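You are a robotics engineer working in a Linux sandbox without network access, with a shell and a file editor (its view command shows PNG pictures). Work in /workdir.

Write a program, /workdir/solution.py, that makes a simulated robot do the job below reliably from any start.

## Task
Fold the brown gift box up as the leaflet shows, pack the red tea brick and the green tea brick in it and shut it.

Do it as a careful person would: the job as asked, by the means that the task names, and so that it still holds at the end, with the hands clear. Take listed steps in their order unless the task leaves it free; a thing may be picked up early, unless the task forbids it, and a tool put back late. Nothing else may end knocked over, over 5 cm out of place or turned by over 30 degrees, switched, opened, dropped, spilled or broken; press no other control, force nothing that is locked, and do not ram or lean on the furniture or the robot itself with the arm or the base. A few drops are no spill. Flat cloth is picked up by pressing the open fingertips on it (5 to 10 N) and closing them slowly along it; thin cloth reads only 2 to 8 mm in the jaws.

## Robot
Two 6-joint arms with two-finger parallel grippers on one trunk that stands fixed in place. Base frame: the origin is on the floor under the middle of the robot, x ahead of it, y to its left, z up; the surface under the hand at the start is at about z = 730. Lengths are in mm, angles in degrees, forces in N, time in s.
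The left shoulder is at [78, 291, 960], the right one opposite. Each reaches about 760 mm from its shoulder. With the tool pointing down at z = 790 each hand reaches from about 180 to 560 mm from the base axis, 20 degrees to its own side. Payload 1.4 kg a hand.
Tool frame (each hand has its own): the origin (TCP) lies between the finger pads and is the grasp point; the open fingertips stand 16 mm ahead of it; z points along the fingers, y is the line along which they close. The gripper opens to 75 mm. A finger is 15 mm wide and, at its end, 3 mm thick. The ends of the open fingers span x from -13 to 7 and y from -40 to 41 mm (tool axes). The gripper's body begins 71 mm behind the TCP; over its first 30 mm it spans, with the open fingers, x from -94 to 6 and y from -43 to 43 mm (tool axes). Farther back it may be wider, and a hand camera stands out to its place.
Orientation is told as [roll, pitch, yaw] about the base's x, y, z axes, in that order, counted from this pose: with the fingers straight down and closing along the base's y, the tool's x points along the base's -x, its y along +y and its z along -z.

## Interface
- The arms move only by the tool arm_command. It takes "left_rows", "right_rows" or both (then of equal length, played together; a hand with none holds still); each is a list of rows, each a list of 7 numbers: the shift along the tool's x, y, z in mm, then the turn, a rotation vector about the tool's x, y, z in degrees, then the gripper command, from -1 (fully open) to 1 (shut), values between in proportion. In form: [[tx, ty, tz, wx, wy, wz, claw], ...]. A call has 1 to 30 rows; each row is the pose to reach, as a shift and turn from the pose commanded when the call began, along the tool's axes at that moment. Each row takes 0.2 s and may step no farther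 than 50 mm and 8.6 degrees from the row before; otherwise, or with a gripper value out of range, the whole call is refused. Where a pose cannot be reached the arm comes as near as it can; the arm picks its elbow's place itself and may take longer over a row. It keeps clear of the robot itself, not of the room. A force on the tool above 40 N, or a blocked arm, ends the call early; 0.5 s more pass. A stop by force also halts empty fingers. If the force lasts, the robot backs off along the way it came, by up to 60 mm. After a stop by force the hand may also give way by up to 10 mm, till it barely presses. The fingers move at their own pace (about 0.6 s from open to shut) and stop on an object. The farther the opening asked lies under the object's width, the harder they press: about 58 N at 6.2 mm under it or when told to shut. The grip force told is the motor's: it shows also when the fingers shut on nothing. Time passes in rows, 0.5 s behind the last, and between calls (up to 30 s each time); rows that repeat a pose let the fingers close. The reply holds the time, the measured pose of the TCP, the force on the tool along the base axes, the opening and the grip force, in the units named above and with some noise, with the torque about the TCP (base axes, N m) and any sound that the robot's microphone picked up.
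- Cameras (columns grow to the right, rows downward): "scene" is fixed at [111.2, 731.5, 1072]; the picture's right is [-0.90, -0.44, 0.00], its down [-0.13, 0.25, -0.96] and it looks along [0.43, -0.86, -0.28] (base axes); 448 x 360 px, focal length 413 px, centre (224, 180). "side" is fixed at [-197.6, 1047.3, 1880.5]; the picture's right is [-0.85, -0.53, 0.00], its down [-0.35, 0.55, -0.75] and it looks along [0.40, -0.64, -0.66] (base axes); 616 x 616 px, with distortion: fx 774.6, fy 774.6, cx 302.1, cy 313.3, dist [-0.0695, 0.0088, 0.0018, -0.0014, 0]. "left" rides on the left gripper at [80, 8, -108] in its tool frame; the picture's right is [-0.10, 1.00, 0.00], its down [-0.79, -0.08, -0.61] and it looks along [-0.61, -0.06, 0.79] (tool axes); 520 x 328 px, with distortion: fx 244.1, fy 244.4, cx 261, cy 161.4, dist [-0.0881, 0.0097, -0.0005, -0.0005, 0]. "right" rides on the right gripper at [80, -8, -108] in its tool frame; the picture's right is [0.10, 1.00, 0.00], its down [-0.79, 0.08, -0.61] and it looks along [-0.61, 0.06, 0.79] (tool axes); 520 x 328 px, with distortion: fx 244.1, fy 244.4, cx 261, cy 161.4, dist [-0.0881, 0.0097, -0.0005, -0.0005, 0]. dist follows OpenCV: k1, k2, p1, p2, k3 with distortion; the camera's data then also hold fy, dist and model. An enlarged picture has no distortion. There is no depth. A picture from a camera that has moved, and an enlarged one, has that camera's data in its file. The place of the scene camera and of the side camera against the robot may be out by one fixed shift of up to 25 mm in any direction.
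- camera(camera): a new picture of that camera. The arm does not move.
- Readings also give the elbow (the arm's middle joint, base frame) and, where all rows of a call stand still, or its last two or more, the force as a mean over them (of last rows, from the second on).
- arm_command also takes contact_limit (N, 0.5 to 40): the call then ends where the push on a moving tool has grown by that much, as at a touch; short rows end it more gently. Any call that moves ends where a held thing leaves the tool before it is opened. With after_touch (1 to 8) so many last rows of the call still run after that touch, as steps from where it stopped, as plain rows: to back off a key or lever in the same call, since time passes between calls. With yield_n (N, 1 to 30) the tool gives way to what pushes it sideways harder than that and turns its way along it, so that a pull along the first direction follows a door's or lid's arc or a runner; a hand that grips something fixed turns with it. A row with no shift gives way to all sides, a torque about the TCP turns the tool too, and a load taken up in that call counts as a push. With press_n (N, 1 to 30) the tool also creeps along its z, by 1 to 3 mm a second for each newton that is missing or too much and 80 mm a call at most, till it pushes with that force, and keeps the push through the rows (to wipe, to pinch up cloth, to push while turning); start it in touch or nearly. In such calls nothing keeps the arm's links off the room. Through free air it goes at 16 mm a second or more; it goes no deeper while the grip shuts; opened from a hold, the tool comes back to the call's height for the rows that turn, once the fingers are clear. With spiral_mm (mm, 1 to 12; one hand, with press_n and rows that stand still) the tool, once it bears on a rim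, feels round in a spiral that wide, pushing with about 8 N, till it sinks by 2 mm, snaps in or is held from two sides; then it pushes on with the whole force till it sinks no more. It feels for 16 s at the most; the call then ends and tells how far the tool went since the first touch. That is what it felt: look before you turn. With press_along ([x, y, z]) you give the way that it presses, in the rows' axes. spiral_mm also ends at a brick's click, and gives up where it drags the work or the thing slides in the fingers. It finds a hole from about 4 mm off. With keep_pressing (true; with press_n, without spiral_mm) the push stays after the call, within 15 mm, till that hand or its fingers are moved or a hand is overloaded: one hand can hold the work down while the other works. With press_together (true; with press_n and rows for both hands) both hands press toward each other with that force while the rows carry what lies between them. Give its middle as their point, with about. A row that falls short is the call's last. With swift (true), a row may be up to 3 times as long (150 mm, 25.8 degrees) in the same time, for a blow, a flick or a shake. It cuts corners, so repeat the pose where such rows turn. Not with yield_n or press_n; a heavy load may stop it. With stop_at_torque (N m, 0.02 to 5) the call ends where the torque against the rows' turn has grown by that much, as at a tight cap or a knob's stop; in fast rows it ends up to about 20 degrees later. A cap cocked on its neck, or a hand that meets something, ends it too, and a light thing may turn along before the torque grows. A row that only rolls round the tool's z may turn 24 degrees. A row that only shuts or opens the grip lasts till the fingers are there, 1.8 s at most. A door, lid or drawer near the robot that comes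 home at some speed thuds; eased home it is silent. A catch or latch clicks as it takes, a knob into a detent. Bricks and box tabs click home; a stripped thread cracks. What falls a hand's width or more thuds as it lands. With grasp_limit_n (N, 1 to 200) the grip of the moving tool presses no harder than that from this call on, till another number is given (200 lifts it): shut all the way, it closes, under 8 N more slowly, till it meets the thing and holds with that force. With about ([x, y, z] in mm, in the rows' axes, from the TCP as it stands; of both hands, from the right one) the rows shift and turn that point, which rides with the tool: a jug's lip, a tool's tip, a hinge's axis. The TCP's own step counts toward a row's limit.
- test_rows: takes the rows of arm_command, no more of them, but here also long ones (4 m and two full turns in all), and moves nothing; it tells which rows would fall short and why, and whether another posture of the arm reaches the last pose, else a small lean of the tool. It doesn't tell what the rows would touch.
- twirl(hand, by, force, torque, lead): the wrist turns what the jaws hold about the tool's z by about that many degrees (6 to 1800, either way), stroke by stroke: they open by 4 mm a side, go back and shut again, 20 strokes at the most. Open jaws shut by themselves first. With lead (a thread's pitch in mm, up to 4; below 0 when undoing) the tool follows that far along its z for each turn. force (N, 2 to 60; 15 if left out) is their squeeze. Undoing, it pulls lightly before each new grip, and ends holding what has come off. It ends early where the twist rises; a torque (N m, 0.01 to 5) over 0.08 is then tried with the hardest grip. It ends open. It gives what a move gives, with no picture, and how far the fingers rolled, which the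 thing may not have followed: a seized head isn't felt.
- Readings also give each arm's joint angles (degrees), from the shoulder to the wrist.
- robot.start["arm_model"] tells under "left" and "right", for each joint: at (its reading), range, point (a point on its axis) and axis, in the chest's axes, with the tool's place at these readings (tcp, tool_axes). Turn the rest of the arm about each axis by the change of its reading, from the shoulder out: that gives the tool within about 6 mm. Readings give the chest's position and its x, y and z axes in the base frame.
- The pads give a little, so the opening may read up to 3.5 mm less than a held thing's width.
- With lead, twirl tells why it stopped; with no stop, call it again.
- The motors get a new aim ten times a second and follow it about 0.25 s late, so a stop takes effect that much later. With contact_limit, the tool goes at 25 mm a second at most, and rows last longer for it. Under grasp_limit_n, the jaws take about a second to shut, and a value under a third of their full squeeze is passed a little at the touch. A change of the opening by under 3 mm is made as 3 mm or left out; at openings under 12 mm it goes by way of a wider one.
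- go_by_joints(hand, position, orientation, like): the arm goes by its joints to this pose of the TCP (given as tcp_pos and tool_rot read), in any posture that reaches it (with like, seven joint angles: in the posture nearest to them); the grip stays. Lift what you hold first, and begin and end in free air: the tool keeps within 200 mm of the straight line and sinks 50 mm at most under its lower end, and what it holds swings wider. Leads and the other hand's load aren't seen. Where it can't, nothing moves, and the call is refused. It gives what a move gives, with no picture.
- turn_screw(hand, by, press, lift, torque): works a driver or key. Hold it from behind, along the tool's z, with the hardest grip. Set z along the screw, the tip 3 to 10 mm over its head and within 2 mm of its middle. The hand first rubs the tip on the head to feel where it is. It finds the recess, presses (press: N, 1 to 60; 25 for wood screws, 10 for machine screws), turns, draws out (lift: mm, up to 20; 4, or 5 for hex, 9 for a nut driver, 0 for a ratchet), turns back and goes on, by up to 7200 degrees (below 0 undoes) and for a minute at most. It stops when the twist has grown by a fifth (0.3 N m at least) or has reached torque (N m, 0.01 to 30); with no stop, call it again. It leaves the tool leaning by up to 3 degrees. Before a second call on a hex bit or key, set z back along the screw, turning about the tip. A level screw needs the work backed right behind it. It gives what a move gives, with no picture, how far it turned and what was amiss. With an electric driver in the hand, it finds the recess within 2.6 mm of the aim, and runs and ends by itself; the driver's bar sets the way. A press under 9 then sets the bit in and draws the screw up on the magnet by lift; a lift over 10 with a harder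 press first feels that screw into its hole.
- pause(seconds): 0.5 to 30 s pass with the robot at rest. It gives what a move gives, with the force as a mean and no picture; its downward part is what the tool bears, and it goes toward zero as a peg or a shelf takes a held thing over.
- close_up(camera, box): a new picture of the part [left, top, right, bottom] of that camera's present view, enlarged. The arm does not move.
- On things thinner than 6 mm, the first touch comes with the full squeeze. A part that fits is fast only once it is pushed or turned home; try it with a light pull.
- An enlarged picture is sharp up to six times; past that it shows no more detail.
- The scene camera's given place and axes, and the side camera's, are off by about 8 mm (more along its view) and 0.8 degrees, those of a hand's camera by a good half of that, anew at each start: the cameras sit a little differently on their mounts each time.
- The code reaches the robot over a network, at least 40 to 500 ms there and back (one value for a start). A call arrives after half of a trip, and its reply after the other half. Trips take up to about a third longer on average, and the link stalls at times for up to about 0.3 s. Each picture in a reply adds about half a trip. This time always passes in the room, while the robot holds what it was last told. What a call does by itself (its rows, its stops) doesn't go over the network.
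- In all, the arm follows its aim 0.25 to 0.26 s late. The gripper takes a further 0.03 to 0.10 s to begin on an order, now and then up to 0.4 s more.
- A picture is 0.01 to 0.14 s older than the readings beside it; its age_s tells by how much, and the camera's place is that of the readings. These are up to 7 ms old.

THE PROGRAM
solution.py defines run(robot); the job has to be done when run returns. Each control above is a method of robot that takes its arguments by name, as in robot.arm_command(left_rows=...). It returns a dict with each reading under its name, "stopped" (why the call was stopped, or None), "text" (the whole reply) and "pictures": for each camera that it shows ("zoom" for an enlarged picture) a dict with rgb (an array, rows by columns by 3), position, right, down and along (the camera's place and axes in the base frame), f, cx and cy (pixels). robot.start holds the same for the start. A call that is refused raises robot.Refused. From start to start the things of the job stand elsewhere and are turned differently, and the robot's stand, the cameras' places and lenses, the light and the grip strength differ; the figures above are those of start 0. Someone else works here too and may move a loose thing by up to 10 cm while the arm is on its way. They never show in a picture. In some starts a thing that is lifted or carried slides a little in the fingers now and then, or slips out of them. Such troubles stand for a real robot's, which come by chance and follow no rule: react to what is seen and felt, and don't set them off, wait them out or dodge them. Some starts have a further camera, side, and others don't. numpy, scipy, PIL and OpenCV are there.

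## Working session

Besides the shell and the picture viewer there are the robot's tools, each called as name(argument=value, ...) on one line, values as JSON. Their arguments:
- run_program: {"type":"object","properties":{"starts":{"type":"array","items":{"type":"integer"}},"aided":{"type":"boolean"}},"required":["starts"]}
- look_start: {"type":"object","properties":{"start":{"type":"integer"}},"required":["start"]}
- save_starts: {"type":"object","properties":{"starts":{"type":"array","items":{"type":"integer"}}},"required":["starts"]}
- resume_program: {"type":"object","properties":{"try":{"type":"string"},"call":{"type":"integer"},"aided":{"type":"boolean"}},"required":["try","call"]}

Start 0 reads:
time: 0.0
left_tcp_pos: [289.7, 166.6, 1014.8]
left_tool_rot: [-0.6, -0.2, -0.4]
left_ft_force: [1.1, 0.4, -0.5]
left_torque: [-0.03, 0.03, 0.01]
left_gripper_width: 75.0
left_grasp_force: 0.2
left_joint angles: [25.8, 7.1, 0.0, 89.0, 83.4, 89.6, 25.4]
left_elbow: [108.2, 277.0, 1222.0]
right_tcp_pos: [326.5, -69.5, 943.3]
right_tool_rot: [0.7, -0.1, 0.6]
right_ft_force: [-0.3, -0.2, 0.6]
right_torque: [-0.01, -0.02, 0.01]
right_gripper_width: 75.0
right_grasp_force: 0.1
right_joint angles: [36.4, 25.3, 0.0, 81.8, 72.4, 89.5, 35.8]
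right_elbow: [167.2, -221.1, 1199.1]
chest position: [0.1, -0.2, 960.1]
chest axes: [[1.0, 0.0, 0.0], [0.0, 1.0, 0.0], [0.0, 0.0, 1.0]]
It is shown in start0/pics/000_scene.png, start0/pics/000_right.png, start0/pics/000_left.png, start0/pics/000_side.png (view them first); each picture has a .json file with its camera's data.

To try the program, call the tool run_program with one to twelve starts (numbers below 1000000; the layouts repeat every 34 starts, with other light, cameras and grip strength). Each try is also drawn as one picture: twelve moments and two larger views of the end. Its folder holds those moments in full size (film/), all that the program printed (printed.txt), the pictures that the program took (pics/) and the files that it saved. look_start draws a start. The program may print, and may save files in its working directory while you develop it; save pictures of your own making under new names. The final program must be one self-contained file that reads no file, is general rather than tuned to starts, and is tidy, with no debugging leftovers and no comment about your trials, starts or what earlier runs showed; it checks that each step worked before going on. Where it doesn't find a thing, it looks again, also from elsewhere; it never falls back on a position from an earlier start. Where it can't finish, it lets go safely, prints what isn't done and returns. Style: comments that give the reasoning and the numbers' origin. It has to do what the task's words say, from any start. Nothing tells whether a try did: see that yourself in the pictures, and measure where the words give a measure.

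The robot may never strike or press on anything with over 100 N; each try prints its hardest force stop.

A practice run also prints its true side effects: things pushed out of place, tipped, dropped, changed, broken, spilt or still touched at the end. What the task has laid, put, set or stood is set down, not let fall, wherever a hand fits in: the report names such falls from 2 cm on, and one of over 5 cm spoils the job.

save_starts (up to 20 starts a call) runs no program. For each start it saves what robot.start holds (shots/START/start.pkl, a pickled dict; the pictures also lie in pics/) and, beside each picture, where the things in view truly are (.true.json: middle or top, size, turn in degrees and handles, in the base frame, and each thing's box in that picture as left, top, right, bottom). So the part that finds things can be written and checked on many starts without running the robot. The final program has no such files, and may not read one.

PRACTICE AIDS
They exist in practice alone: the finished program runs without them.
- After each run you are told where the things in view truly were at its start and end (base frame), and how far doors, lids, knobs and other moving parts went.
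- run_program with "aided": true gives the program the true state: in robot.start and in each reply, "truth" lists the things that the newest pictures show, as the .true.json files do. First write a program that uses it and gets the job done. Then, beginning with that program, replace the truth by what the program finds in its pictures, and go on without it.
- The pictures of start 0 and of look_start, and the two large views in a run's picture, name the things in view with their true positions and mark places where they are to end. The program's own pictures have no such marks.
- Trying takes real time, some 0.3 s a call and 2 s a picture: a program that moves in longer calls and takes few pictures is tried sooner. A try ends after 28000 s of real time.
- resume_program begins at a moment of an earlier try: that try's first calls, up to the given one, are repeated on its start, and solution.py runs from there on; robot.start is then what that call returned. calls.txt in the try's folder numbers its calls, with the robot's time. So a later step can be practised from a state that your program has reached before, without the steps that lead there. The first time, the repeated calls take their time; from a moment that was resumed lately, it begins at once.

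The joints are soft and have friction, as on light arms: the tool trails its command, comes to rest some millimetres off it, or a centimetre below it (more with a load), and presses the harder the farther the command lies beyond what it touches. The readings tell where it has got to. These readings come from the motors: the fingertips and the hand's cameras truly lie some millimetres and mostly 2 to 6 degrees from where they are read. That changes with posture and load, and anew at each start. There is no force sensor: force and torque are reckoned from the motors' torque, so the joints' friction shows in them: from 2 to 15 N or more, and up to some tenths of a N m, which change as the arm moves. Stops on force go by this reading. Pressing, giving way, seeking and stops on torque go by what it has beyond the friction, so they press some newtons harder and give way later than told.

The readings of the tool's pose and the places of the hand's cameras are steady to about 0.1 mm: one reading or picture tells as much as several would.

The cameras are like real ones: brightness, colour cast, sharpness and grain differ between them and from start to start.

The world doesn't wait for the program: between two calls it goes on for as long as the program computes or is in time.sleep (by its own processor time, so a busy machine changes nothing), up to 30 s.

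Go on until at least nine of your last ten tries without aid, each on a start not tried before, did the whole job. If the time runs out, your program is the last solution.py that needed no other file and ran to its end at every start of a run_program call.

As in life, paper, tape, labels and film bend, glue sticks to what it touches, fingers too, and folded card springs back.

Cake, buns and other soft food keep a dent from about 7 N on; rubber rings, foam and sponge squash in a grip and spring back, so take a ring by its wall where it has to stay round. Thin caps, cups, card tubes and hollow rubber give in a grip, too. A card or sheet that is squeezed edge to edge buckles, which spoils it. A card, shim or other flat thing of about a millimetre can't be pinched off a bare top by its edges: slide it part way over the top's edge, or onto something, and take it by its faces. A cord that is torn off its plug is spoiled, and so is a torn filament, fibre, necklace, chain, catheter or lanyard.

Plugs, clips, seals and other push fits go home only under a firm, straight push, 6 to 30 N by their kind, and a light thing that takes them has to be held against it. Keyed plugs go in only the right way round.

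```bash
cd /workdir; ls -laR . | head -100; for f in start0/pics/*.json; do echo $f; cat $f; echo; done
```

```text
.:
total 16
drwxr-xr-x  4 agent agent 4096 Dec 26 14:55 .
drwxr-xr-x 22 root  root  4096 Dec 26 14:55 ..
drwxr-xr-x  2 agent agent 4096 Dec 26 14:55 pics
drwxr-xr-x  3 agent agent 4096 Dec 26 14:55 start0

./pics:
total 8
drwxr-xr-x 2 agent agent 4096 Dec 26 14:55 .
drwxr-xr-x 4 agent agent 4096 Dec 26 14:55 ..

./start0:
total 12
drwxr-xr-x 3 agent agent 4096 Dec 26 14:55 .
drwxr-xr-x 4 agent agent 4096 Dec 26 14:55 ..
drwxr-xr-x 2 agent agent 4096 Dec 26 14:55 pics

./start0/pics:
total 1256
drwxr-xr-x 2 agent agent   4096 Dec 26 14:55 .
drwxr-xr-x 3 agent agent   4096 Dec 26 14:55 ..
-rw-r--r-- 1 agent agent    277 Jan  1  1970 000_left.json
-rw-r--r-- 1 agent agent 217870 Jan  1  1970 000_left.png
-rw-r--r-- 1 agent agent    274 Jan  1  1970 000_right.json
-rw-r--r-- 1 agent agent 246121 Jan  1  1970 000_right.png
-rw-r--r-- 1 agent agent    197 Jan  1  1970 000_scene.json
-rw-r--r-- 1 agent agent 246019 Jan  1  1970 000_scene.png
-rw-r--r-- 1 agent agent    278 Jan  1  1970 000_side.json
-rw-r--r-- 1 agent agent 538235 Jan  1  1970 000_side.png
start0/pics/000_left.json
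{"position": [209.4, 176.1, 1121.9], "right": [0.105, 0.9945, -0.0098], "down": [0.7841, -0.0768, 0.6158], "along": [0.6116, -0.0723, -0.7879], "f": 244.1, "cx": 261.0, "cy": 161.4, "fy": 244.4, "dist": [-0.0881, 0.0097, -0.0005, -0.0005, 0], "model": "radial", "age_s": 0.039}
start0/pics/000_right.json
{"position": [246.7, -79.0, 1049.7], "right": [-0.107, 0.9941, 0.0117], "down": [0.7849, 0.0773, 0.6148], "along": [0.6103, 0.075, -0.7886], "f": 244.1, "cx": 261.0, "cy": 161.4, "fy": 244.4, "dist": [-0.0881, 0.0097, -0.0005, -0.0005, 0], "model": "radial", "age_s": 0.018}
start0/pics/000_scene.json
{"position": [111.2, 731.5, 1072.0], "right": [-0.8956, -0.4449, 0.0], "down": [-0.1265, 0.2546, -0.9587], "along": [0.4266, -0.8586, -0.2843], "f": 413.3, "cx": 224.0, "cy": 180.0, "age_s": 0.074}
start0/pics/000_side.json
{"position": [-197.6, 1047.3, 1880.5], "right": [-0.8451, -0.5347, 0.0], "down": [-0.3508, 0.5545, -0.7546], "along": [0.4035, -0.6377, -0.6562], "f": 774.6, "cx": 302.1, "cy": 313.3, "fy": 774.6, "dist": [-0.0695, 0.0088, 0.0018, -0.0014, 0], "model": "radial", "age_s": 0.078}
```

View /workdir/start0/pics/000_scene.png

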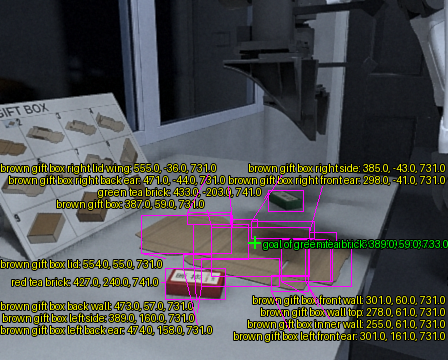

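View /workdir/start0/pics/000_right.png

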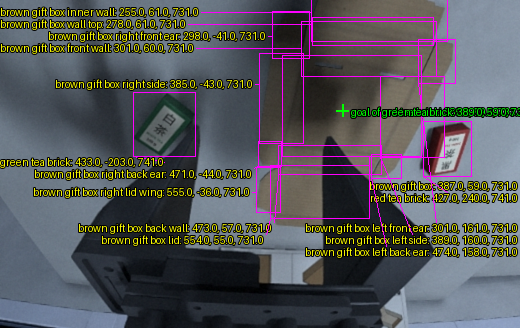

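View /workdir/start0/pics/000_left.png

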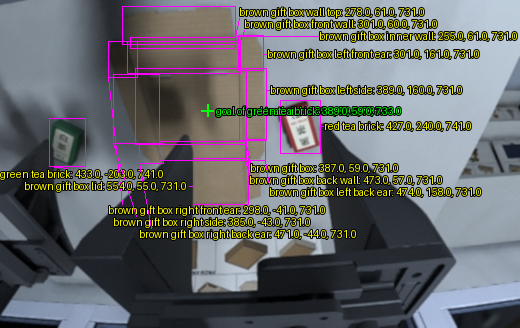

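View /workdir/start0/pics/000_side.png

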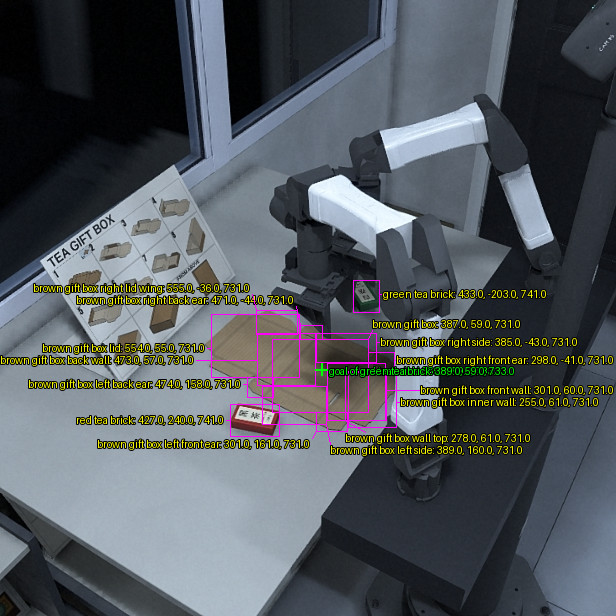

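save_starts(starts=[0,1,2,3,4,5,6,7,8,9,10,11,12,13,14,15,16,17,18,19])

```text
shots/0: start.pkl, pics/000_scene.true.json, pics/000_right.true.json, pics/000_left.true.json, pics/000_side.true.json
shots/1: start.pkl, pics/000_scene.true.json, pics/000_right.true.json, pics/000_left.true.json, pics/000_side.true.json
shots/2: start.pkl, pics/000_scene.true.json, pics/000_right.true.json, pics/000_left.true.json, pics/000_side.true.json
shots/3: start.pkl, pics/000_scene.true.json, pics/000_right.true.json, pics/000_left.true.json, pics/000_side.true.json
shots/4: start.pkl, pics/000_scene.true.json, pics/000_right.true.json, pics/000_left.true.json, pics/000_side.true.json
shots/5: start.pkl, pics/000_scene.true.json, pics/000_right.true.json, pics/000_left.true.json, pics/000_side.true.json
shots/6: start.pkl, pics/000_scene.true.json, pics/000_right.true.json, pics/000_left.true.json, pics/000_side.true.json
shots/7: start.pkl, pics/000_scene.true.json, pics/000_right.true.json, pics/000_left.true.json, pics/000_side.true.json
shots/8: start.pkl, pics/000_scene.true.json, pics/000_right.true.json, pics/000_left.true.json, pics/000_side.true.json
shots/9: start.pkl, pics/000_scene.true.json, pics/000_right.true.json, pics/000_left.true.json, pics/000_side.true.json
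shots/10: start.pkl, pics/000_scene.true.json, pics/000_right.true.json, pics/000_left.true.json, pics/000_side.true.json
shots/11: start.pkl, pics/000_scene.true.json, pics/000_right.true.json, pics/000_left.true.json, pics/000_side.true.json
shots/12: start.pkl, pics/000_scene.true.json, pics/000_right.true.json, pics/000_left.true.json, pics/000_side.true.json
shots/13: start.pkl, pics/000_scene.true.json, pics/000_right.true.json, pics/000_left.true.json, pics/000_side.true.json
shots/14: start.pkl, pics/000_scene.true.json, pics/000_right.true.json, pics/000_left.true.json, pics/000_side.true.json
shots/15: start.pkl, pics/000_scene.true.json, pics/000_right.true.json, pics/000_left.true.json, pics/000_side.true.json
shots/16: start.pkl, pics/000_scene.true.json, pics/000_right.true.json, pics/000_left.true.json, pics/000_side.true.json
shots/17: start.pkl, pics/000_scene.true.json, pics/000_right.true.json, pics/000_left.true.json, pics/000_side.true.json
shots/18: start.pkl, pics/000_scene.true.json, pics/000_right.true.json, pics/000_left.true.json, pics/000_side.true.json
shots/19: start.pkl, pics/000_scene.true.json, pics/000_right.true.json, pics/000_left.true.json, pics/000_side.true.json
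```

```bash
cd /workdir; ls -R shots | head -40; cat shots/0/pics/*side*.true.json; nproc; free -g; python3 -V; pip list 2>/dev/null
```

```text
shots:
0
1
10
11
12
13
14
15
16
17
18
19
2
3
4
5
6
7
8
9

shots/0:
pics
start.pkl

shots/0/pics:
000_left.json
000_left.png
000_left.true.json
000_right.json
000_right.png
000_right.true.json
000_scene.json
000_scene.png
000_scene.true.json
000_side.json
000_side.png
000_side.true.json

{"time_s": 0.0, "things": [{"name": "brown gift box", "centre": [387.0, 59.0, 731.0], "size": [163.0, 133.0, 3.0], "yaw": -91.0, "tilt": 0, "foot_top_z": [730.0, 733.0], "box": [272, 339, 368, 412]}, {"name": "red tea brick", "centre": [427.0, 240.0, 741.0], "size": [48.0, 85.0, 22.0], "yaw": -72.0, "tilt": 0, "foot_top_z": [730.0, 752.0], "box": [230, 404, 279, 436]}, {"name": "brown gift box inside", "top": [389.0, 59.0, 733.0], "size": [136.0, 96.0], "yaw": -91.0}, {"name": "green tea brick", "centre": [433.0, -203.0, 741.0], "size": [48.0, 85.0, 22.0], "yaw": 52.0, "tilt": 0, "foot_top_z": [730.0, 752.0], "box": [353, 280, 379, 312]}, {"name": "brown gift box right front ear", "centre": [298.0, -41.0, 731.0], "handles": [[280.0, -36.0, 731.0]], "moves": "turns", "axis": [0.02, 1.0, 0.0], "pivot": [322.0, -42.0, 731.0], "now": -0.0, "shut_open": [90.0, 0.0], "box": [368, 352, 394, 371]}, {"name": "brown gift box right side", "centre": [385.0, -43.0, 731.0], "moves": "turns", "axis": [-1.0, 0.02, 0.0], "pivot": [385.0, -23.0, 731.0], "now": 0.0, "shut_open": [90.0, 0.0], "box": [316, 333, 376, 362]}, {"name": "brown gift box front wall", "centre": [301.0, 60.0, 731.0], "moves": "turns", "axis": [0.02, 1.0, 0.0], "pivot": [320.0, 60.0, 731.0], "now": -0.0, "shut_open": [90.0, 0.0], "box": [327, 363, 385, 420]}, {"name": "brown gift box wall top",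 "centre": [278.0, 61.0, 731.0], "moves": "turns", "axis": [0.02, 1.0, 0.0], "pivot": [281.0, 61.0, 731.0], "now": -0.0, "shut_open": [90.0, 0.0], "box": [345, 371, 386, 420]}, {"name": "brown gift box right back ear", "centre": [471.0, -44.0, 731.0], "handles": [[487.0, -40.0, 731.0]], "moves": "turns", "axis": [-0.02, -1.0, 0.0], "pivot": [448.0, -44.0, 731.0], "now": 0.0, "shut_open": [90.0, 0.0], "box": [300, 325, 322, 339]}, {"name": "brown gift box inner wall", "centre": [255.0, 61.0, 731.0], "handles": [[244.0, 61.0, 731.0]], "moves": "turns", "axis": [0.02, 1.0, 0.0], "pivot": [275.0, 61.0, 731.0], "now": 0.0, "shut_open": [90.0, 0.0], "box": [348, 372, 396, 427]}, {"name": "brown gift box left front ear", "centre": [301.0, 161.0, 731.0], "handles": [[283.0, 153.0, 731.0]], "moves": "turns", "axis": [0.02, 1.0, 0.0], "pivot": [326.0, 162.0, 731.0], "now": -0.0, "shut_open": [90.0, 0.0], "box": [316, 412, 347, 431]}, {"name": "brown gift box back wall", "centre": [473.0, 57.0, 731.0], "moves": "turns", "axis": [-0.02, -1.0, 0.0], "pivot": [454.0, 57.0, 731.0], "now": -0.0, "shut_open": [90.0, 0.0], "box": [257, 333, 315, 385]}, {"name": "brown gift box left side", "centre": [389.0, 160.0, 731.0], "moves": "turns", "axis": [1.0, -0.02, 0.0], "pivot": [389.0, 140.0, 731.0], "now": 0.0, "shut_open": [90.0, 0.0], "box": [262, 386, 326, 424]}, {"name": "brown gift box right lid wing", "centre": [555.0, -36.0, 731.0], "handles": [[563.0, -45.0, 731.0]], "moves": "turns", "axis": [-1.0, 0.02, 0.0], "pivot": [553.0, -22.0, 731.0], "now": 0.0, "shut_open": [90.0, 0.0], "box": [256, 310, 297, 334]}, {"name": "brown gift box lid", "centre": [554.0, 55.0, 731.0], "moves": "turns", "axis": [-0.02, -1.0, 0.0], "pivot": [493.0, 57.0, 731.0], "now": 0.0, "shut_open": [90.0, 0.0],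 "box": [211, 314, 299, 377]}, {"name": "brown gift box left back ear", "centre": [474.0, 158.0, 731.0], "handles": [[490.0, 149.0, 731.0]], "moves": "turns", "axis": [-0.02, -1.0, 0.0], "pivot": [452.0, 159.0, 731.0], "now": 0.0, "shut_open": [90.0, 0.0], "box": [247, 377, 273, 397]}]}2
               total        used        free      shared  buff/cache   available
Mem:               3           0           3           0           0           3
Swap:              0           0           0
Python 3.13.15
```

save_starts(starts=[20,21,22,23,24,25,26,27,28,29,30,31,32,33])

```text
shots/20: start.pkl, pics/000_scene.true.json, pics/000_right.true.json, pics/000_left.true.json, pics/000_side.true.json
shots/21: start.pkl, pics/000_scene.true.json, pics/000_right.true.json, pics/000_left.true.json, pics/000_side.true.json
shots/22: start.pkl, pics/000_scene.true.json, pics/000_right.true.json, pics/000_left.true.json, pics/000_side.true.json
shots/23: start.pkl, pics/000_scene.true.json, pics/000_right.true.json, pics/000_left.true.json, pics/000_side.true.json
shots/24: start.pkl, pics/000_scene.true.json, pics/000_right.true.json, pics/000_left.true.json, pics/000_side.true.json
shots/25: start.pkl, pics/000_scene.true.json, pics/000_right.true.json, pics/000_left.true.json, pics/000_side.true.json
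shots/26: start.pkl, pics/000_scene.true.json, pics/000_right.true.json, pics/000_left.true.json, pics/000_side.true.json
shots/27: start.pkl, pics/000_scene.true.json, pics/000_right.true.json, pics/000_left.true.json, pics/000_side.true.json
shots/28: start.pkl, pics/000_scene.true.json, pics/000_right.true.json, pics/000_left.true.json, pics/000_side.true.json
shots/29: start.pkl, pics/000_scene.true.json, pics/000_right.true.json, pics/000_left.true.json, pics/000_side.true.json
shots/30: start.pkl, pics/000_scene.true.json, pics/000_right.true.json, pics/000_left.true.json, pics/000_side.true.json
shots/31: start.pkl, pics/000_scene.true.json, pics/000_right.true.json, pics/000_left.true.json, pics/000_side.true.json
shots/32: start.pkl, pics/000_scene.true.json, pics/000_right.true.json, pics/000_left.true.json, pics/000_side.true.json
shots/33: start.pkl, pics/000_scene.true.json, pics/000_right.true.json, pics/000_left.true.json, pics/000_side.true.json
```

```bash
cd /workdir; cat > /tmp/a.py <<'E'
import pickle, json, glob
d=pickle.load(open('shots/0/start.pkl','rb'))
for k,v in d.items():
    if k=='pictures':
        for c,p in v.items(): print(c,{kk:(vv if kk!='rgb' else vv.shape) for kk,vv in p.items()})
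    else: print(k,':',v)
E
python3 /tmp/a.py; python3 -c "import numpy, scipy, cv2, PIL; print(numpy.__version__, scipy.__version__, cv2.__version__)"; python3 -c "import mujoco"; python3 -c "import matplotlib"
```

```text
stopped : None
text : time: 0.0
left_tcp_pos: [289.7, 166.6, 1014.8]
left_tool_rot: [-0.6, -0.2, -0.4]
left_ft_force: [1.1, 0.4, -0.5]
left_torque: [-0.03, 0.03, 0.01]
left_gripper_width: 75.0
left_grasp_force: 0.2
left_joint angles: [25.8, 7.1, 0.0, 89.0, 83.4, 89.6, 25.4]
left_elbow: [108.2, 277.0, 1222.0]
right_tcp_pos: [326.5, -69.5, 943.3]
right_tool_rot: [0.7, -0.1, 0.6]
right_ft_force: [-0.3, -0.2, 0.6]
right_torque: [-0.01, -0.02, 0.01]
right_gripper_width: 75.0
right_grasp_force: 0.1
right_joint angles: [36.4, 25.3, 0.0, 81.8, 72.4, 89.5, 35.8]
right_elbow: [167.2, -221.1, 1199.1]
chest position: [0.1, -0.2, 960.1]
chest axes: [[1.0, 0.0, 0.0], [0.0, 1.0, 0.0], [0.0, 0.0, 1.0]]
time : 0.0
left_tcp_pos : [289.7, 166.6, 1014.8]
left_tool_rot : [-0.6, -0.2, -0.4]
left_ft_force : [1.1, 0.4, -0.5]
left_torque : [-0.03, 0.03, 0.01]
left_gripper_width : 75.0
left_grasp_force : 0.2
left_joint angles : [25.8, 7.1, 0.0, 89.0, 83.4, 89.6, 25.4]
left_elbow : [108.2, 277.0, 1222.0]
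right_tcp_pos : [326.5, -69.5, 943.3]
right_tool_rot : [0.7, -0.1, 0.6]
right_ft_force : [-0.3, -0.2, 0.6]
right_torque : [-0.01, -0.02, 0.01]
right_gripper_width : 75.0
right_grasp_force : 0.1
right_joint angles : [36.4, 25.3, 0.0, 81.8, 72.4, 89.5, 35.8]
right_elbow : [167.2, -221.1, 1199.1]
chest position : [0.1, -0.2, 960.1]
chest axes : [[1.0, 0.0, 0.0], [0.0, 1.0, 0.0], [0.0, 0.0, 1.0]]
scene {'position': array([ 111.2,  731.5, 1072. ]), 'right': array([-0.8956, -0.4449,  0.    ]), 'down': array([-0.1265,  0.2546, -0.9587]), 'along': array([ 0.4266, -0.8586, -0.2843]), 'f': 413.3, 'cx': 224.0, 'cy': 180.0, 'age_s': 0.074, 'rgb': (360, 448, 3)}
right {'position': array([ 246.7,  -79. , 1049.7]), 'right': array([-0.107 ,  0.9941,  0.0117]), 'down': array([0.7849, 0.0773, 0.6148]), 'along': array([ 0.6103,  0.075 , -0.7886]), 'f': 244.1, 'cx': 261.0, 'cy': 161.4, 'fy': 244.4, 'dist': array([-0.0881,  0.0097, -0.0005, -0.0005,  0.    ]), 'model': 'radial', 'age_s': 0.018, 'rgb': (328, 520, 3)}
left {'position': array([ 209.4,  176.1, 1121.9]), 'right': array([ 0.105 ,  0.9945, -0.0098]), 'down': array([ 0.7841, -0.0768,  0.6158]), 'along': array([ 0.6116, -0.0723, -0.7879]), 'f': 244.1, 'cx': 261.0, 'cy': 161.4, 'fy': 244.4, 'dist': array([-0.0881,  0.0097, -0.0005, -0.0005,  0.    ]), 'model': 'radial', 'age_s': 0.039, 'rgb': (328, 520, 3)}
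side {'position': array([-197.6, 1047.3, 1880.5]), 'right': array([-0.8451, -0.5347,  0.    ]), 'down': array([-0.3508,  0.5545, -0.7546]), 'along': array([ 0.4035, -0.6377, -0.6562]), 'f': 774.6, 'cx': 302.1, 'cy': 313.3, 'fy': 774.6, 'dist': array([-0.0695,  0.0088,  0.0018, -0.0014,  0.    ]), 'model': 'radial', 'age_s': 0.078, 'rgb': (616, 616, 3)}
arm_model : {'left': {'at': [25.8, 7.15, 0.0, 89.04, 83.39, 89.56, 25.39], 'range': [[-148.0, 173.0], [-88.0, 118.0], [0.0, 0.0], [2.0, 175.0], [-88.0, 88.0], [2.0, 178.0], [-118.0, 118.0]], 'point': [[60.0, 300.0, -40.9], [78.0, 291.3, 0.0], [78.0, 291.3, 0.0], [107.6, 277.0, 261.9], [332.7, 168.1, 295.2], [368.7, 150.7, 221.5], [333.3, 167.6, 185.9]], 'axis': [[0.0, 0.0, -1.0], [0.4353, 0.9003, 0.0], [0.0, 0.0, 0.0], [0.4353, 0.9003, 0.0], [0.4353, 0.9003, 0.0], [0.9003, -0.4353, 0.0073], [-0.0032, 0.0102, 0.9999]], 'slides': [False, False, False, False, False, False, False], 'tcp': [289.7, 166.5, 54.8], 'tool_axes': [[-1.0, 0.0073, -0.0033], [0.0073, 0.9999, -0.0101], [0.0032, -0.0102, -0.9999]]}, 'right': {'at': [36.41, 25.34, 0.0, 81.79, 72.36, 89.5, 35.84], 'range': [[-148.0, 173.0], [-88.0, 118.0], [0.0, 0.0], [2.0, 175.0], [-88.0, 88.0], [2.0, 178.0], [-118.0, 118.0]], 'point': [[60.0, -300.0, -40.9], [76.1, -288.1, 0.0], [76.1, -288.1, 0.0], [167.0, -221.0, 238.6], [369.7, -71.6, 223.7], [402.0, -47.8, 150.1], [370.3, -70.8, 114.5]], 'axis': [[0.0, 0.0, 1.0], [-0.5936, 0.8048, 0.0], [0.0, 0.0, 0.0], [-0.5936, 0.8048, 0.0], [-0.5936, 0.8048, 0.0], [-0.8048, -0.5935, -0.0089], [0.0019, 0.0123, -0.9999]], 'slides': [False, False, False, False, False, False, False], 'tcp': [326.5, -69.6, -16.6], 'tool_axes': [[-1.0, -0.01, -0.002], [-0.01, 0.9999, 0.0123], [0.0019, 0.0123, -0.9999]]}}
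2.3.5 1.16.1 4.12.0Traceback (most recent call last):
  File "<string>", line 1, in <module>
    import matplotlib
ModuleNotFoundError: No module named 'matplotlib'
```

```bash
cd /workdir; python3 -c "import mujoco; print(mujoco.__version__)"; cat > /tmp/a.py <<'E'
import pickle, json, glob
for s in range(34):
    d=pickle.load(open(f'shots/{s}/start.pkl','rb'))
    T={}
    for f in glob.glob(f'shots/{s}/pics/*.true.json'):
        for t in json.load(open(f))['things']: T[t['name']]=t
    b=T['brown gift box']; r=T['red tea brick']; g=T['green tea brick']
    print(s,b['centre'],b['size'],b['yaw'],'R',r['centre'],r['size'],r['yaw'],'G',g['centre'],g['yaw'],len(T), d['left_tcp_pos'],d['right_tcp_pos'],d['chest position'])
E
python3 /tmp/a.py
```

```text
3.10.0
0 [387.0, 59.0, 731.0] [163.0, 133.0, 3.0] -91.0 R [427.0, 240.0, 741.0] [48.0, 85.0, 22.0] -72.0 G [433.0, -203.0, 741.0] 52.0 16 [289.7, 166.6, 1014.8] [326.5, -69.5, 943.3] [0.1, -0.2, 960.1]
1 [438.0, -6.0, 731.0] [163.0, 133.0, 3.0] -74.0 R [465.0, 179.0, 741.0] [48.0, 85.0, 22.0] -122.0 G [476.0, -267.0, 741.0] 167.0 16 [303.7, 142.9, 1014.1] [252.5, -473.6, 983.6] [0.1, -0.2, 959.9]
2 [390.0, 7.0, 731.0] [163.0, 133.0, 3.0] -108.0 R [442.0, 195.0, 741.0] [48.0, 85.0, 22.0] 145.0 G [369.0, -263.0, 741.0] 137.0 16 [365.5, 153.8, 942.9] [315.5, -109.5, 943.1] [-0.0, 0.0, 960.1]
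3 [438.0, 7.0, 731.0] [163.0, 133.0, 3.0] -90.0 R [441.0, 215.0, 741.0] [48.0, 85.0, 22.0] 119.0 G [493.0, -192.0, 741.0] 158.0 16 [350.5, 183.8, 942.9] [367.4, -145.4, 943.1] [0.1, -0.1, 960.0]
4 [446.0, 37.0, 731.0] [163.0, 133.0, 3.0] -89.0 R [477.0, 262.0, 741.0] [48.0, 85.0, 22.0] -14.0 G [495.0, -158.0, 741.0] 94.0 16 [352.2, 183.0, 942.9] [367.1, -146.8, 943.2] [0.2, 0.1, 959.9]
5 [352.0, -46.0, 731.0] [163.0, 133.0, 3.0] -94.0 R [380.0, 186.0, 741.0] [48.0, 85.0, 22.0] -176.0 G [411.0, -259.0, 741.0] -85.0 16 [277.5, 437.2, 988.1] [287.9, -169.5, 1016.3] [-0.0, 0.1, 959.9]
6 [438.0, -6.0, 731.0] [163.0, 133.0, 3.0] -83.0 R [466.0, 278.0, 741.0] [48.0, 85.0, 22.0] 69.0 G [524.0, -189.0, 741.0] 30.0 15 [253.7, 102.1, 1010.7] [268.2, -454.6, 979.2] [0.1, -0.0, 960.0]
7 [398.0, 127.0, 731.0] [163.0, 133.0, 3.0] -99.0 R [450.0, 337.0, 741.0] [48.0, 85.0, 22.0] -52.0 G [375.0, -81.0, 741.0] -85.0 16 [322.0, 231.3, 972.8] [297.8, -394.1, 965.0] [-0.2, -0.1, 959.8]
8 [395.0, 29.0, 731.0] [163.0, 133.0, 3.0] -81.0 R [366.0, 298.0, 741.0] [48.0, 85.0, 22.0] 68.0 G [455.0, -181.0, 741.0] 143.0 16 [304.8, 135.5, 1020.6] [272.6, -438.2, 995.5] [-0.0, -0.1, 960.1]
9 [392.0, -39.0, 731.0] [163.0, 133.0, 3.0] -51.0 R [419.0, 216.0, 741.0] [48.0, 85.0, 22.0] 90.0 G [427.0, -286.0, 741.0] 65.0 16 [369.6, 139.1, 943.2] [339.0, -202.8, 975.5] [-0.1, -0.1, 959.8]
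10 [351.0, 97.0, 731.0] [163.0, 133.0, 3.0] -123.0 R [380.0, 290.0, 741.0] [48.0, 85.0, 22.0] 111.0 G [383.0, -142.0, 741.0] -123.0 16 [383.9, 251.2, 942.9] [273.4, -23.0, 942.8] [0.0, -0.1, 960.1]
11 [438.0, -47.0, 731.0] [163.0, 133.0, 3.0] -92.0 R [449.0, 165.0, 741.0] [48.0, 85.0, 22.0] 106.0 G [418.0, -260.0, 741.0] -83.0 16 [351.2, 495.3, 942.8] [290.9, -164.9, 992.8] [0.2, 0.0, 960.1]
12 [451.0, 1.0, 731.0] [163.0, 133.0, 3.0] -77.0 R [410.0, 268.0, 741.0] [48.0, 85.0, 22.0] 123.0 G [434.0, -169.0, 741.0] -65.0 16 [369.5, 139.2, 943.0] [358.1, -167.3, 942.9] [0.1, -0.0, 960.1]
13 [447.0, -110.0, 731.0] [163.0, 133.0, 3.0] -120.0 R [436.0, 150.0, 741.0] [48.0, 85.0, 22.0] 164.0 G [417.0, -307.0, 741.0] -72.0 16 [370.2, 464.7, 939.7] [329.7, -217.6, 942.7] [0.1, -0.3, 959.9]
14 [387.0, -16.0, 731.0] [163.0, 133.0, 3.0] -99.0 R [440.0, 174.0, 741.0] [48.0, 85.0, 22.0] 128.0 G [469.0, -233.0, 741.0] 61.0 16 [267.3, 449.7, 970.3] [293.6, -158.9, 1020.4] [0.1, 0.1, 959.8]
15 [494.0, 40.0, 731.0] [163.0, 133.0, 3.0] -69.0 R [506.0, 301.0, 741.0] [48.0, 85.0, 22.0] -108.0 G [558.0, -124.0, 741.0] 39.0 16 [346.2, 190.2, 973.8] [354.5, -490.3, 943.3] [0.1, -0.0, 960.0]
16 [402.0, -48.0, 731.0] [163.0, 133.0, 3.0] -89.0 R [463.0, 178.0, 741.0] [48.0, 85.0, 22.0] -173.0 G [382.0, -249.0, 741.0] 173.0 6 [349.4, 496.9, 940.3] [241.8, -479.2, 989.2] [0.1, 0.1, 960.0]
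17 [390.0, -24.0, 731.0] [163.0, 133.0, 3.0] -76.0 R [465.0, 178.0, 741.0] [48.0, 85.0, 22.0] 133.0 G [443.0, -235.0, 741.0] 166.0 5 [340.5, 506.6, 942.3] [249.5, -473.4, 972.0] [-0.1, -0.1, 960.1]
18 [388.0, 52.0, 731.0] [163.0, 133.0, 3.0] -85.0 R [470.0, 234.0, 741.0] [48.0, 85.0, 22.0] -154.0 G [463.0, -224.0, 741.0] 119.0 16 [345.5, 192.5, 943.0] [324.4, -79.5, 943.1] [0.0, 0.1, 959.9]
19 [450.0, 32.0, 731.0] [163.0, 133.0, 3.0] 134.0 R [419.0, 252.0, 741.0] [48.0, 85.0, 22.0] 98.0 G [325.0, -233.0, 741.0] -111.0 16 [287.9, 171.1, 993.2] [315.4, -111.0, 944.2] [0.1, 0.1, 960.1]
20 [396.0, 31.0, 731.0] [163.0, 133.0, 3.0] -86.0 R [434.0, 280.0, 741.0] [48.0, 85.0, 22.0] -153.0 G [456.0, -179.0, 741.0] 41.0 16 [343.8, 194.7, 965.7] [347.8, -499.6, 943.5] [-0.1, -0.1, 960.0]
21 [396.0, -9.0, 731.0] [163.0, 133.0, 3.0] -87.0 R [441.0, 266.0, 741.0] [48.0, 85.0, 22.0] 144.0 G [386.0, -223.0, 741.0] 106.0 16 [291.8, 162.7, 1015.0] [316.1, -107.1, 943.2] [-0.1, 0.0, 960.2]
22 [388.0, 77.0, 731.0] [163.0, 133.0, 3.0] -126.0 R [428.0, 302.0, 741.0] [48.0, 85.0, 22.0] 123.0 G [403.0, -122.0, 741.0] 36.0 16 [279.4, 186.1, 1017.4] [368.4, -467.8, 940.4] [-0.1, 0.0, 960.0]
23 [339.0, 137.0, 731.0] [163.0, 133.0, 3.0] -109.0 R [414.0, 337.0, 741.0] [48.0, 85.0, 22.0] -46.0 G [414.0, -75.0, 741.0] 113.0 16 [390.0, 298.6, 943.0] [302.9, -384.0, 964.3] [0.1, -0.1, 959.9]
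24 [443.0, 62.0, 731.0] [163.0, 133.0, 3.0] -107.0 R [499.0, 241.0, 741.0] [48.0, 85.0, 22.0] -71.0 G [454.0, -204.0, 741.0] 160.0 5 [305.8, 551.2, 943.6] [272.1, -439.1, 973.5] [-0.1, -0.1, 959.9]
25 [396.0, 117.0, 731.0] [163.0, 133.0, 3.0] -103.0 R [474.0, 287.0, 741.0] [48.0, 85.0, 22.0] -127.0 G [390.0, -181.0, 741.0] -152.0 16 [309.5, 247.9, 993.2] [273.9, -23.3, 943.0] [0.0, -0.0, 960.0]
26 [340.0, -69.0, 731.0] [163.0, 133.0, 3.0] -95.0 R [376.0, 121.0, 741.0] [48.0, 85.0, 22.0] -142.0 G [397.0, -292.0, 741.0] 48.0 16 [370.1, 466.2, 940.8] [356.8, -265.3, 942.7] [0.0, 0.1, 959.9]
27 [445.0, -12.0, 731.0] [163.0, 133.0, 3.0] -115.0 R [524.0, 198.0, 741.0] [48.0, 85.0, 22.0] -80.0 G [517.0, -232.0, 741.0] -178.0 4 [263.6, 453.4, 997.3] [256.5, -469.3, 985.9] [-0.1, 0.1, 960.1]
28 [453.0, 14.0, 731.0] [163.0, 133.0, 3.0] -104.0 R [519.0, 277.0, 741.0] [48.0, 85.0, 22.0] 82.0 G [453.0, -177.0, 741.0] 72.0 16 [252.4, 474.7, 1020.8] [369.6, -138.9, 943.1] [0.1, -0.1, 960.1]
29 [392.0, 52.0, 731.0] [163.0, 133.0, 3.0] -89.0 R [453.0, 277.0, 741.0] [48.0, 85.0, 22.0] -135.0 G [447.0, -216.0, 741.0] -155.0 16 [346.1, 195.0, 942.7] [265.1, -67.4, 969.3] [0.1, 0.1, 960.0]
30 [391.0, 131.0, 731.0] [163.0, 133.0, 3.0] -83.0 R [474.0, 329.0, 741.0] [48.0, 85.0, 22.0] -115.0 G [380.0, -97.0, 741.0] -140.0 16 [382.2, 289.7, 942.7] [382.8, -435.8, 942.3] [0.1, 0.1, 959.7]
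31 [449.0, 122.0, 731.0] [163.0, 133.0, 3.0] -91.0 R [480.0, 282.0, 741.0] [48.0, 85.0, 22.0] -115.0 G [515.0, -176.0, 741.0] 125.0 6 [227.7, 493.9, 984.9] [286.6, -422.0, 986.7] [-0.0, 0.1, 959.9]
32 [503.0, -6.0, 731.0] [163.0, 133.0, 3.0] 94.0 R [417.0, 222.0, 741.0] [48.0, 85.0, 22.0] -136.0 G [436.0, -252.0, 741.0] -102.0 16 [319.6, 100.8, 943.9] [303.0, -140.0, 1013.5] [-0.0, -0.0, 959.8]
33 [444.0, 53.0, 731.0] [163.0, 133.0, 3.0] -107.0 R [432.0, 280.0, 741.0] [48.0, 85.0, 22.0] -37.0 G [381.0, -134.0, 741.0] 66.0 16 [353.2, 176.6, 942.8] [354.6, -483.0, 942.3] [-0.0, -0.0, 960.0]
```

```bash
cd /workdir; cat > solution.py <<'E'
import numpy as np, cv2
def run(robot):
    for cam,box in [('side',[30,160,240,370]),('scene',[0,90,160,280]),('side',[200,280,420,450]),('side',[40,200,140,300]),('side',[110,170,210,270]),('side',[70,270,170,370]),('side',[140,230,240,330])]:
        r=robot.close_up(camera=cam,box=box)
        print(r['text'])
        print({k:(v if k!='rgb' else v.shape) for k,v in r['pictures']['zoom'].items()})
E
```

```text
(no output)
```

run_program(starts=[0], aided=true)

```text
start 0: the program ran to its end; ended at 4 s after 7 calls; force stops 0; side effects: none; picture: runs/003_start0/film.png
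truly, at the start (base frame, mm): brown gift box middle [387.0, 59.0, 731.0], turned -91.0 degrees; red tea brick middle [427.0, 240.0, 741.0], turned -72.0 degrees; brown gift box inside top [389.0, 59.0, 733.0], turned -91.0 degrees; green tea brick middle [433.0, -203.0, 741.0], turned 52.0 degrees; brown gift box right front ear middle [298.0, -41.0, 731.0], turned to -0.0 degrees (shut 90.0, open 0.0); brown gift box right side middle [385.0, -43.0, 731.0], turned to 0.0 degrees (shut 90.0, open 0.0); brown gift box front wall middle [301.0, 60.0, 731.0], turned to -0.0 degrees (shut 90.0, open 0.0); brown gift box wall top middle [278.0, 61.0, 731.0], turned to -0.0 degrees (shut 90.0, open 0.0); brown gift box right back ear middle [471.0, -44.0, 731.0], turned to 0.0 degrees (shut 90.0, open 0.0); brown gift box inner wall middle [255.0, 61.0, 731.0], turned to 0.0 degrees (shut 90.0, open 0.0); brown gift box left front ear middle [301.0, 161.0, 731.0], turned to -0.0 degrees (shut 90.0, open 0.0); brown gift box back wall middle [473.0, 57.0, 731.0], turned to -0.0 degrees (shut 90.0, open 0.0); brown gift box left side middle [389.0, 160.0, 731.0], turned to 0.0 degrees (shut 90.0, open 0.0); brown gift box right lid wing middle [555.0, -36.0, 731.0], turned to 0.0 degrees (shut 90.0, open 0.0); brown gift box lid middle [554.0, 55.0, 731.0], turned to 0.0 degrees (shut 90.0, open 0.0); brown gift box left back ear middle [474.0, 158.0, 731.0], turned to 0.0 degrees (shut 90.0, open 0.0)
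truly, at the end (base frame, mm): brown gift box middle [387.0, 59.0, 731.0], turned -91.0 degrees; red tea brick middle [427.0, 240.0, 741.0], turned -72.0 degrees; brown gift box inside top [389.0, 59.0, 733.0], turned -91.0 degrees; green tea brick middle [433.0, -203.0, 741.0], turned 52.0 degrees; brown gift box right front ear middle [298.0, -41.0, 731.0], turned to -0.0 degrees (shut 90.0, open 0.0); brown gift box right side middle [385.0, -43.0, 731.0], turned to 0.0 degrees (shut 90.0, open 0.0); brown gift box front wall middle [301.0, 60.0, 731.0], turned to -0.0 degrees (shut 90.0, open 0.0); brown gift box wall top middle [278.0, 61.0, 731.0], turned to -0.0 degrees (shut 90.0, open 0.0); brown gift box right back ear middle [471.0, -44.0, 731.0], turned to 0.0 degrees (shut 90.0, open 0.0); brown gift box inner wall middle [255.0, 61.0, 731.0], turned to 0.0 degrees (shut 90.0, open 0.0); brown gift box left front ear middle [301.0, 161.0, 731.0], turned to -0.0 degrees (shut 90.0, open 0.0); brown gift box back wall middle [473.0, 57.0, 731.0], turned to -0.0 degrees (shut 90.0, open 0.0); brown gift box left side middle [389.0, 160.0, 731.0], turned to 0.0 degrees (shut 90.0, open 0.0); brown gift box right lid wing middle [555.0, -36.0, 731.0], turned to 0.0 degrees (shut 90.0, open 0.0); brown gift box lid middle [554.0, 55.0, 731.0], turned to 0.0 degrees (shut 90.0, open 0.0); brown gift box left back ear middle [474.0, 158.0, 731.0], turned to 0.0 degrees (shut 90.0, open 0.0)
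truly, parts that move: brown gift box right front ear turns from 90 (shut) to 0 (open) degrees: -0 at the start, -0 to -0 on the way, -0 at the end; brown gift box right side turns from 90 (shut) to 0 (open) degrees: 0 at the start, 0 to 0 on the way, 0 at the end; brown gift box front wall turns from 90 (shut) to 0 (open) degrees: -0 at the start, -0 to -0 on the way, -0 at the end; brown gift box wall top turns from 90 (shut) to 0 (open) degrees: -0 at the start, -0 to -0 on the way, -0 at the end; brown gift box right back ear turns from 90 (shut) to 0 (open) degrees: 0 at the start, 0 to 0 on the way, 0 at the end; brown gift box inner wall turns from 90 (shut) to 0 (open) degrees: 0 at the start, 0 to 0 on the way, 0 at the end; brown gift box left front ear turns from 90 (shut) to 0 (open) degrees: -0 at the start, -0 to -0 on the way, -0 at the end; brown gift box back wall turns from 90 (shut) to 0 (open) degrees: -0 at the start, -0 to -0 on the way, -0 at the end
2.90 times; it has an f, cx and cy of its own
{'position': array([-197.6, 1047.3, 1880.5]), 'right': array([-0.8451, -0.5347,  0.    ]), 'down': array([-0.3508,  0.5545, -0.7546]), 'along': array([ 0.4035, -0.6377, -0.6562]), 'f': 2242.5, 'cx': 795.8, 'cy': 450.2, 'age_s': 0.042, 'rgb': (616, 616, 3)}
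1.89 times; it has an f, cx and cy of its own
{'position': array([ 111.2,  731.5, 1072. ]), 'right': array([-0.8956, -0.4449,  0.    ]), 'down': array([-0.1265,  0.2546, -0.9587]), 'along': array([ 0.4266, -0.8586, -0.2843]), 'f': 783.1, 'cx': 424.4, 'cy': 170.5, 'age_s': 0.097, 'rgb': (360, 448, 3)}
2.79 times; it has an f, cx and cy of its own
{'position': array([-197.6, 1047.3, 1880.5]), 'right': array([-0.8451, -0.5347,  0.    ]), 'down': array([-0.3508,  0.5545, -0.7546]), 'along': array([ 0.4035, -0.6377, -0.6562]), 'f': 2162.7, 'cx': 285.4, 'cy': 163.1, 'age_s': 0.043, 'rgb': (616, 616, 3)}
6.04 times; it has an f, cx and cy of its own
{'position': array([-197.6, 1047.3, 1880.5]), 'right': array([-0.8451, -0.5347,  0.    ]), 'down': array([-0.3508,  0.5545, -0.7546]), 'along': array([ 0.4035, -0.6377, -0.6562]), 'f': 4682.1, 'cx': 1597.8, 'cy': 694.5, 'age_s': 0.102, 'rgb': (616, 616, 3)}
6.10 times; it has an f, cx and cy of its own
{'position': array([-197.6, 1047.3, 1880.5]), 'right': array([-0.8451, -0.5347,  0.    ]), 'down': array([-0.3508,  0.5545, -0.7546]), 'along': array([ 0.4035, -0.6377, -0.6562]), 'f': 4721.2, 'cx': 1177.8, 'cy': 880.2, 'age_s': 0.105, 'rgb': (616, 616, 3)}
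6.10 times; it has an f, cx and cy of its own
{'position': array([-197.6, 1047.3, 1880.5]), 'right': array([-0.8451, -0.5347,  0.    ]), 'down': array([-0.3508,  0.5545, -0.7546]), 'along': array([ 0.4035, -0.6377, -0.6562]), 'f': 4721.2, 'cx': 1422.3, 'cy': 267.5, 'age_s': 0.047, 'rgb': (616, 616, 3)}
6.13 times; it has an f, cx and cy of its own
{'position': array([-197.6, 1047.3, 1880.5]), 'right': array([-0.8451, -0.5347,  0.    ]), 'down': array([-0.3508,  0.5545, -0.7546]), 'along': array([ 0.4035, -0.6377, -0.6562]), 'f': 4749.0, 'cx': 996.9, 'cy': 513.2, 'age_s': 0.086, 'rgb': (616, 616, 3)}
```

```bash
cd /workdir; ls -R runs/003_start0; cat runs/003_start0/calls.txt
```

```text
runs/003_start0:
calls.txt
film
film.png
pics
printed.txt
solution.py

runs/003_start0/film:
00_0s.png
01_0s.png
02_0s.png
03_0s.png
04_0s.png
05_0s.png
06_4s.png
07_4s.png
08_4s.png
09_4s.png
10_4s.png
11_4s.png

runs/003_start0/pics:
000_left.json
000_left.png
000_right.json
000_right.png
000_scene.json
000_scene.png
000_side.json
000_side.png
001_zoom.json
001_zoom.png
002_zoom.json
002_zoom.png
003_zoom.json
003_zoom.png
004_zoom.json
004_zoom.png
005_zoom.json
005_zoom.png
006_zoom.json
006_zoom.png
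007_zoom.json
007_zoom.png
1 0.2 s close_up
2 0.8 s close_up
3 1.4 s close_up
4 1.9 s close_up
5 2.5 s close_up
6 3.1 s close_up
7 3.7 s close_up
```

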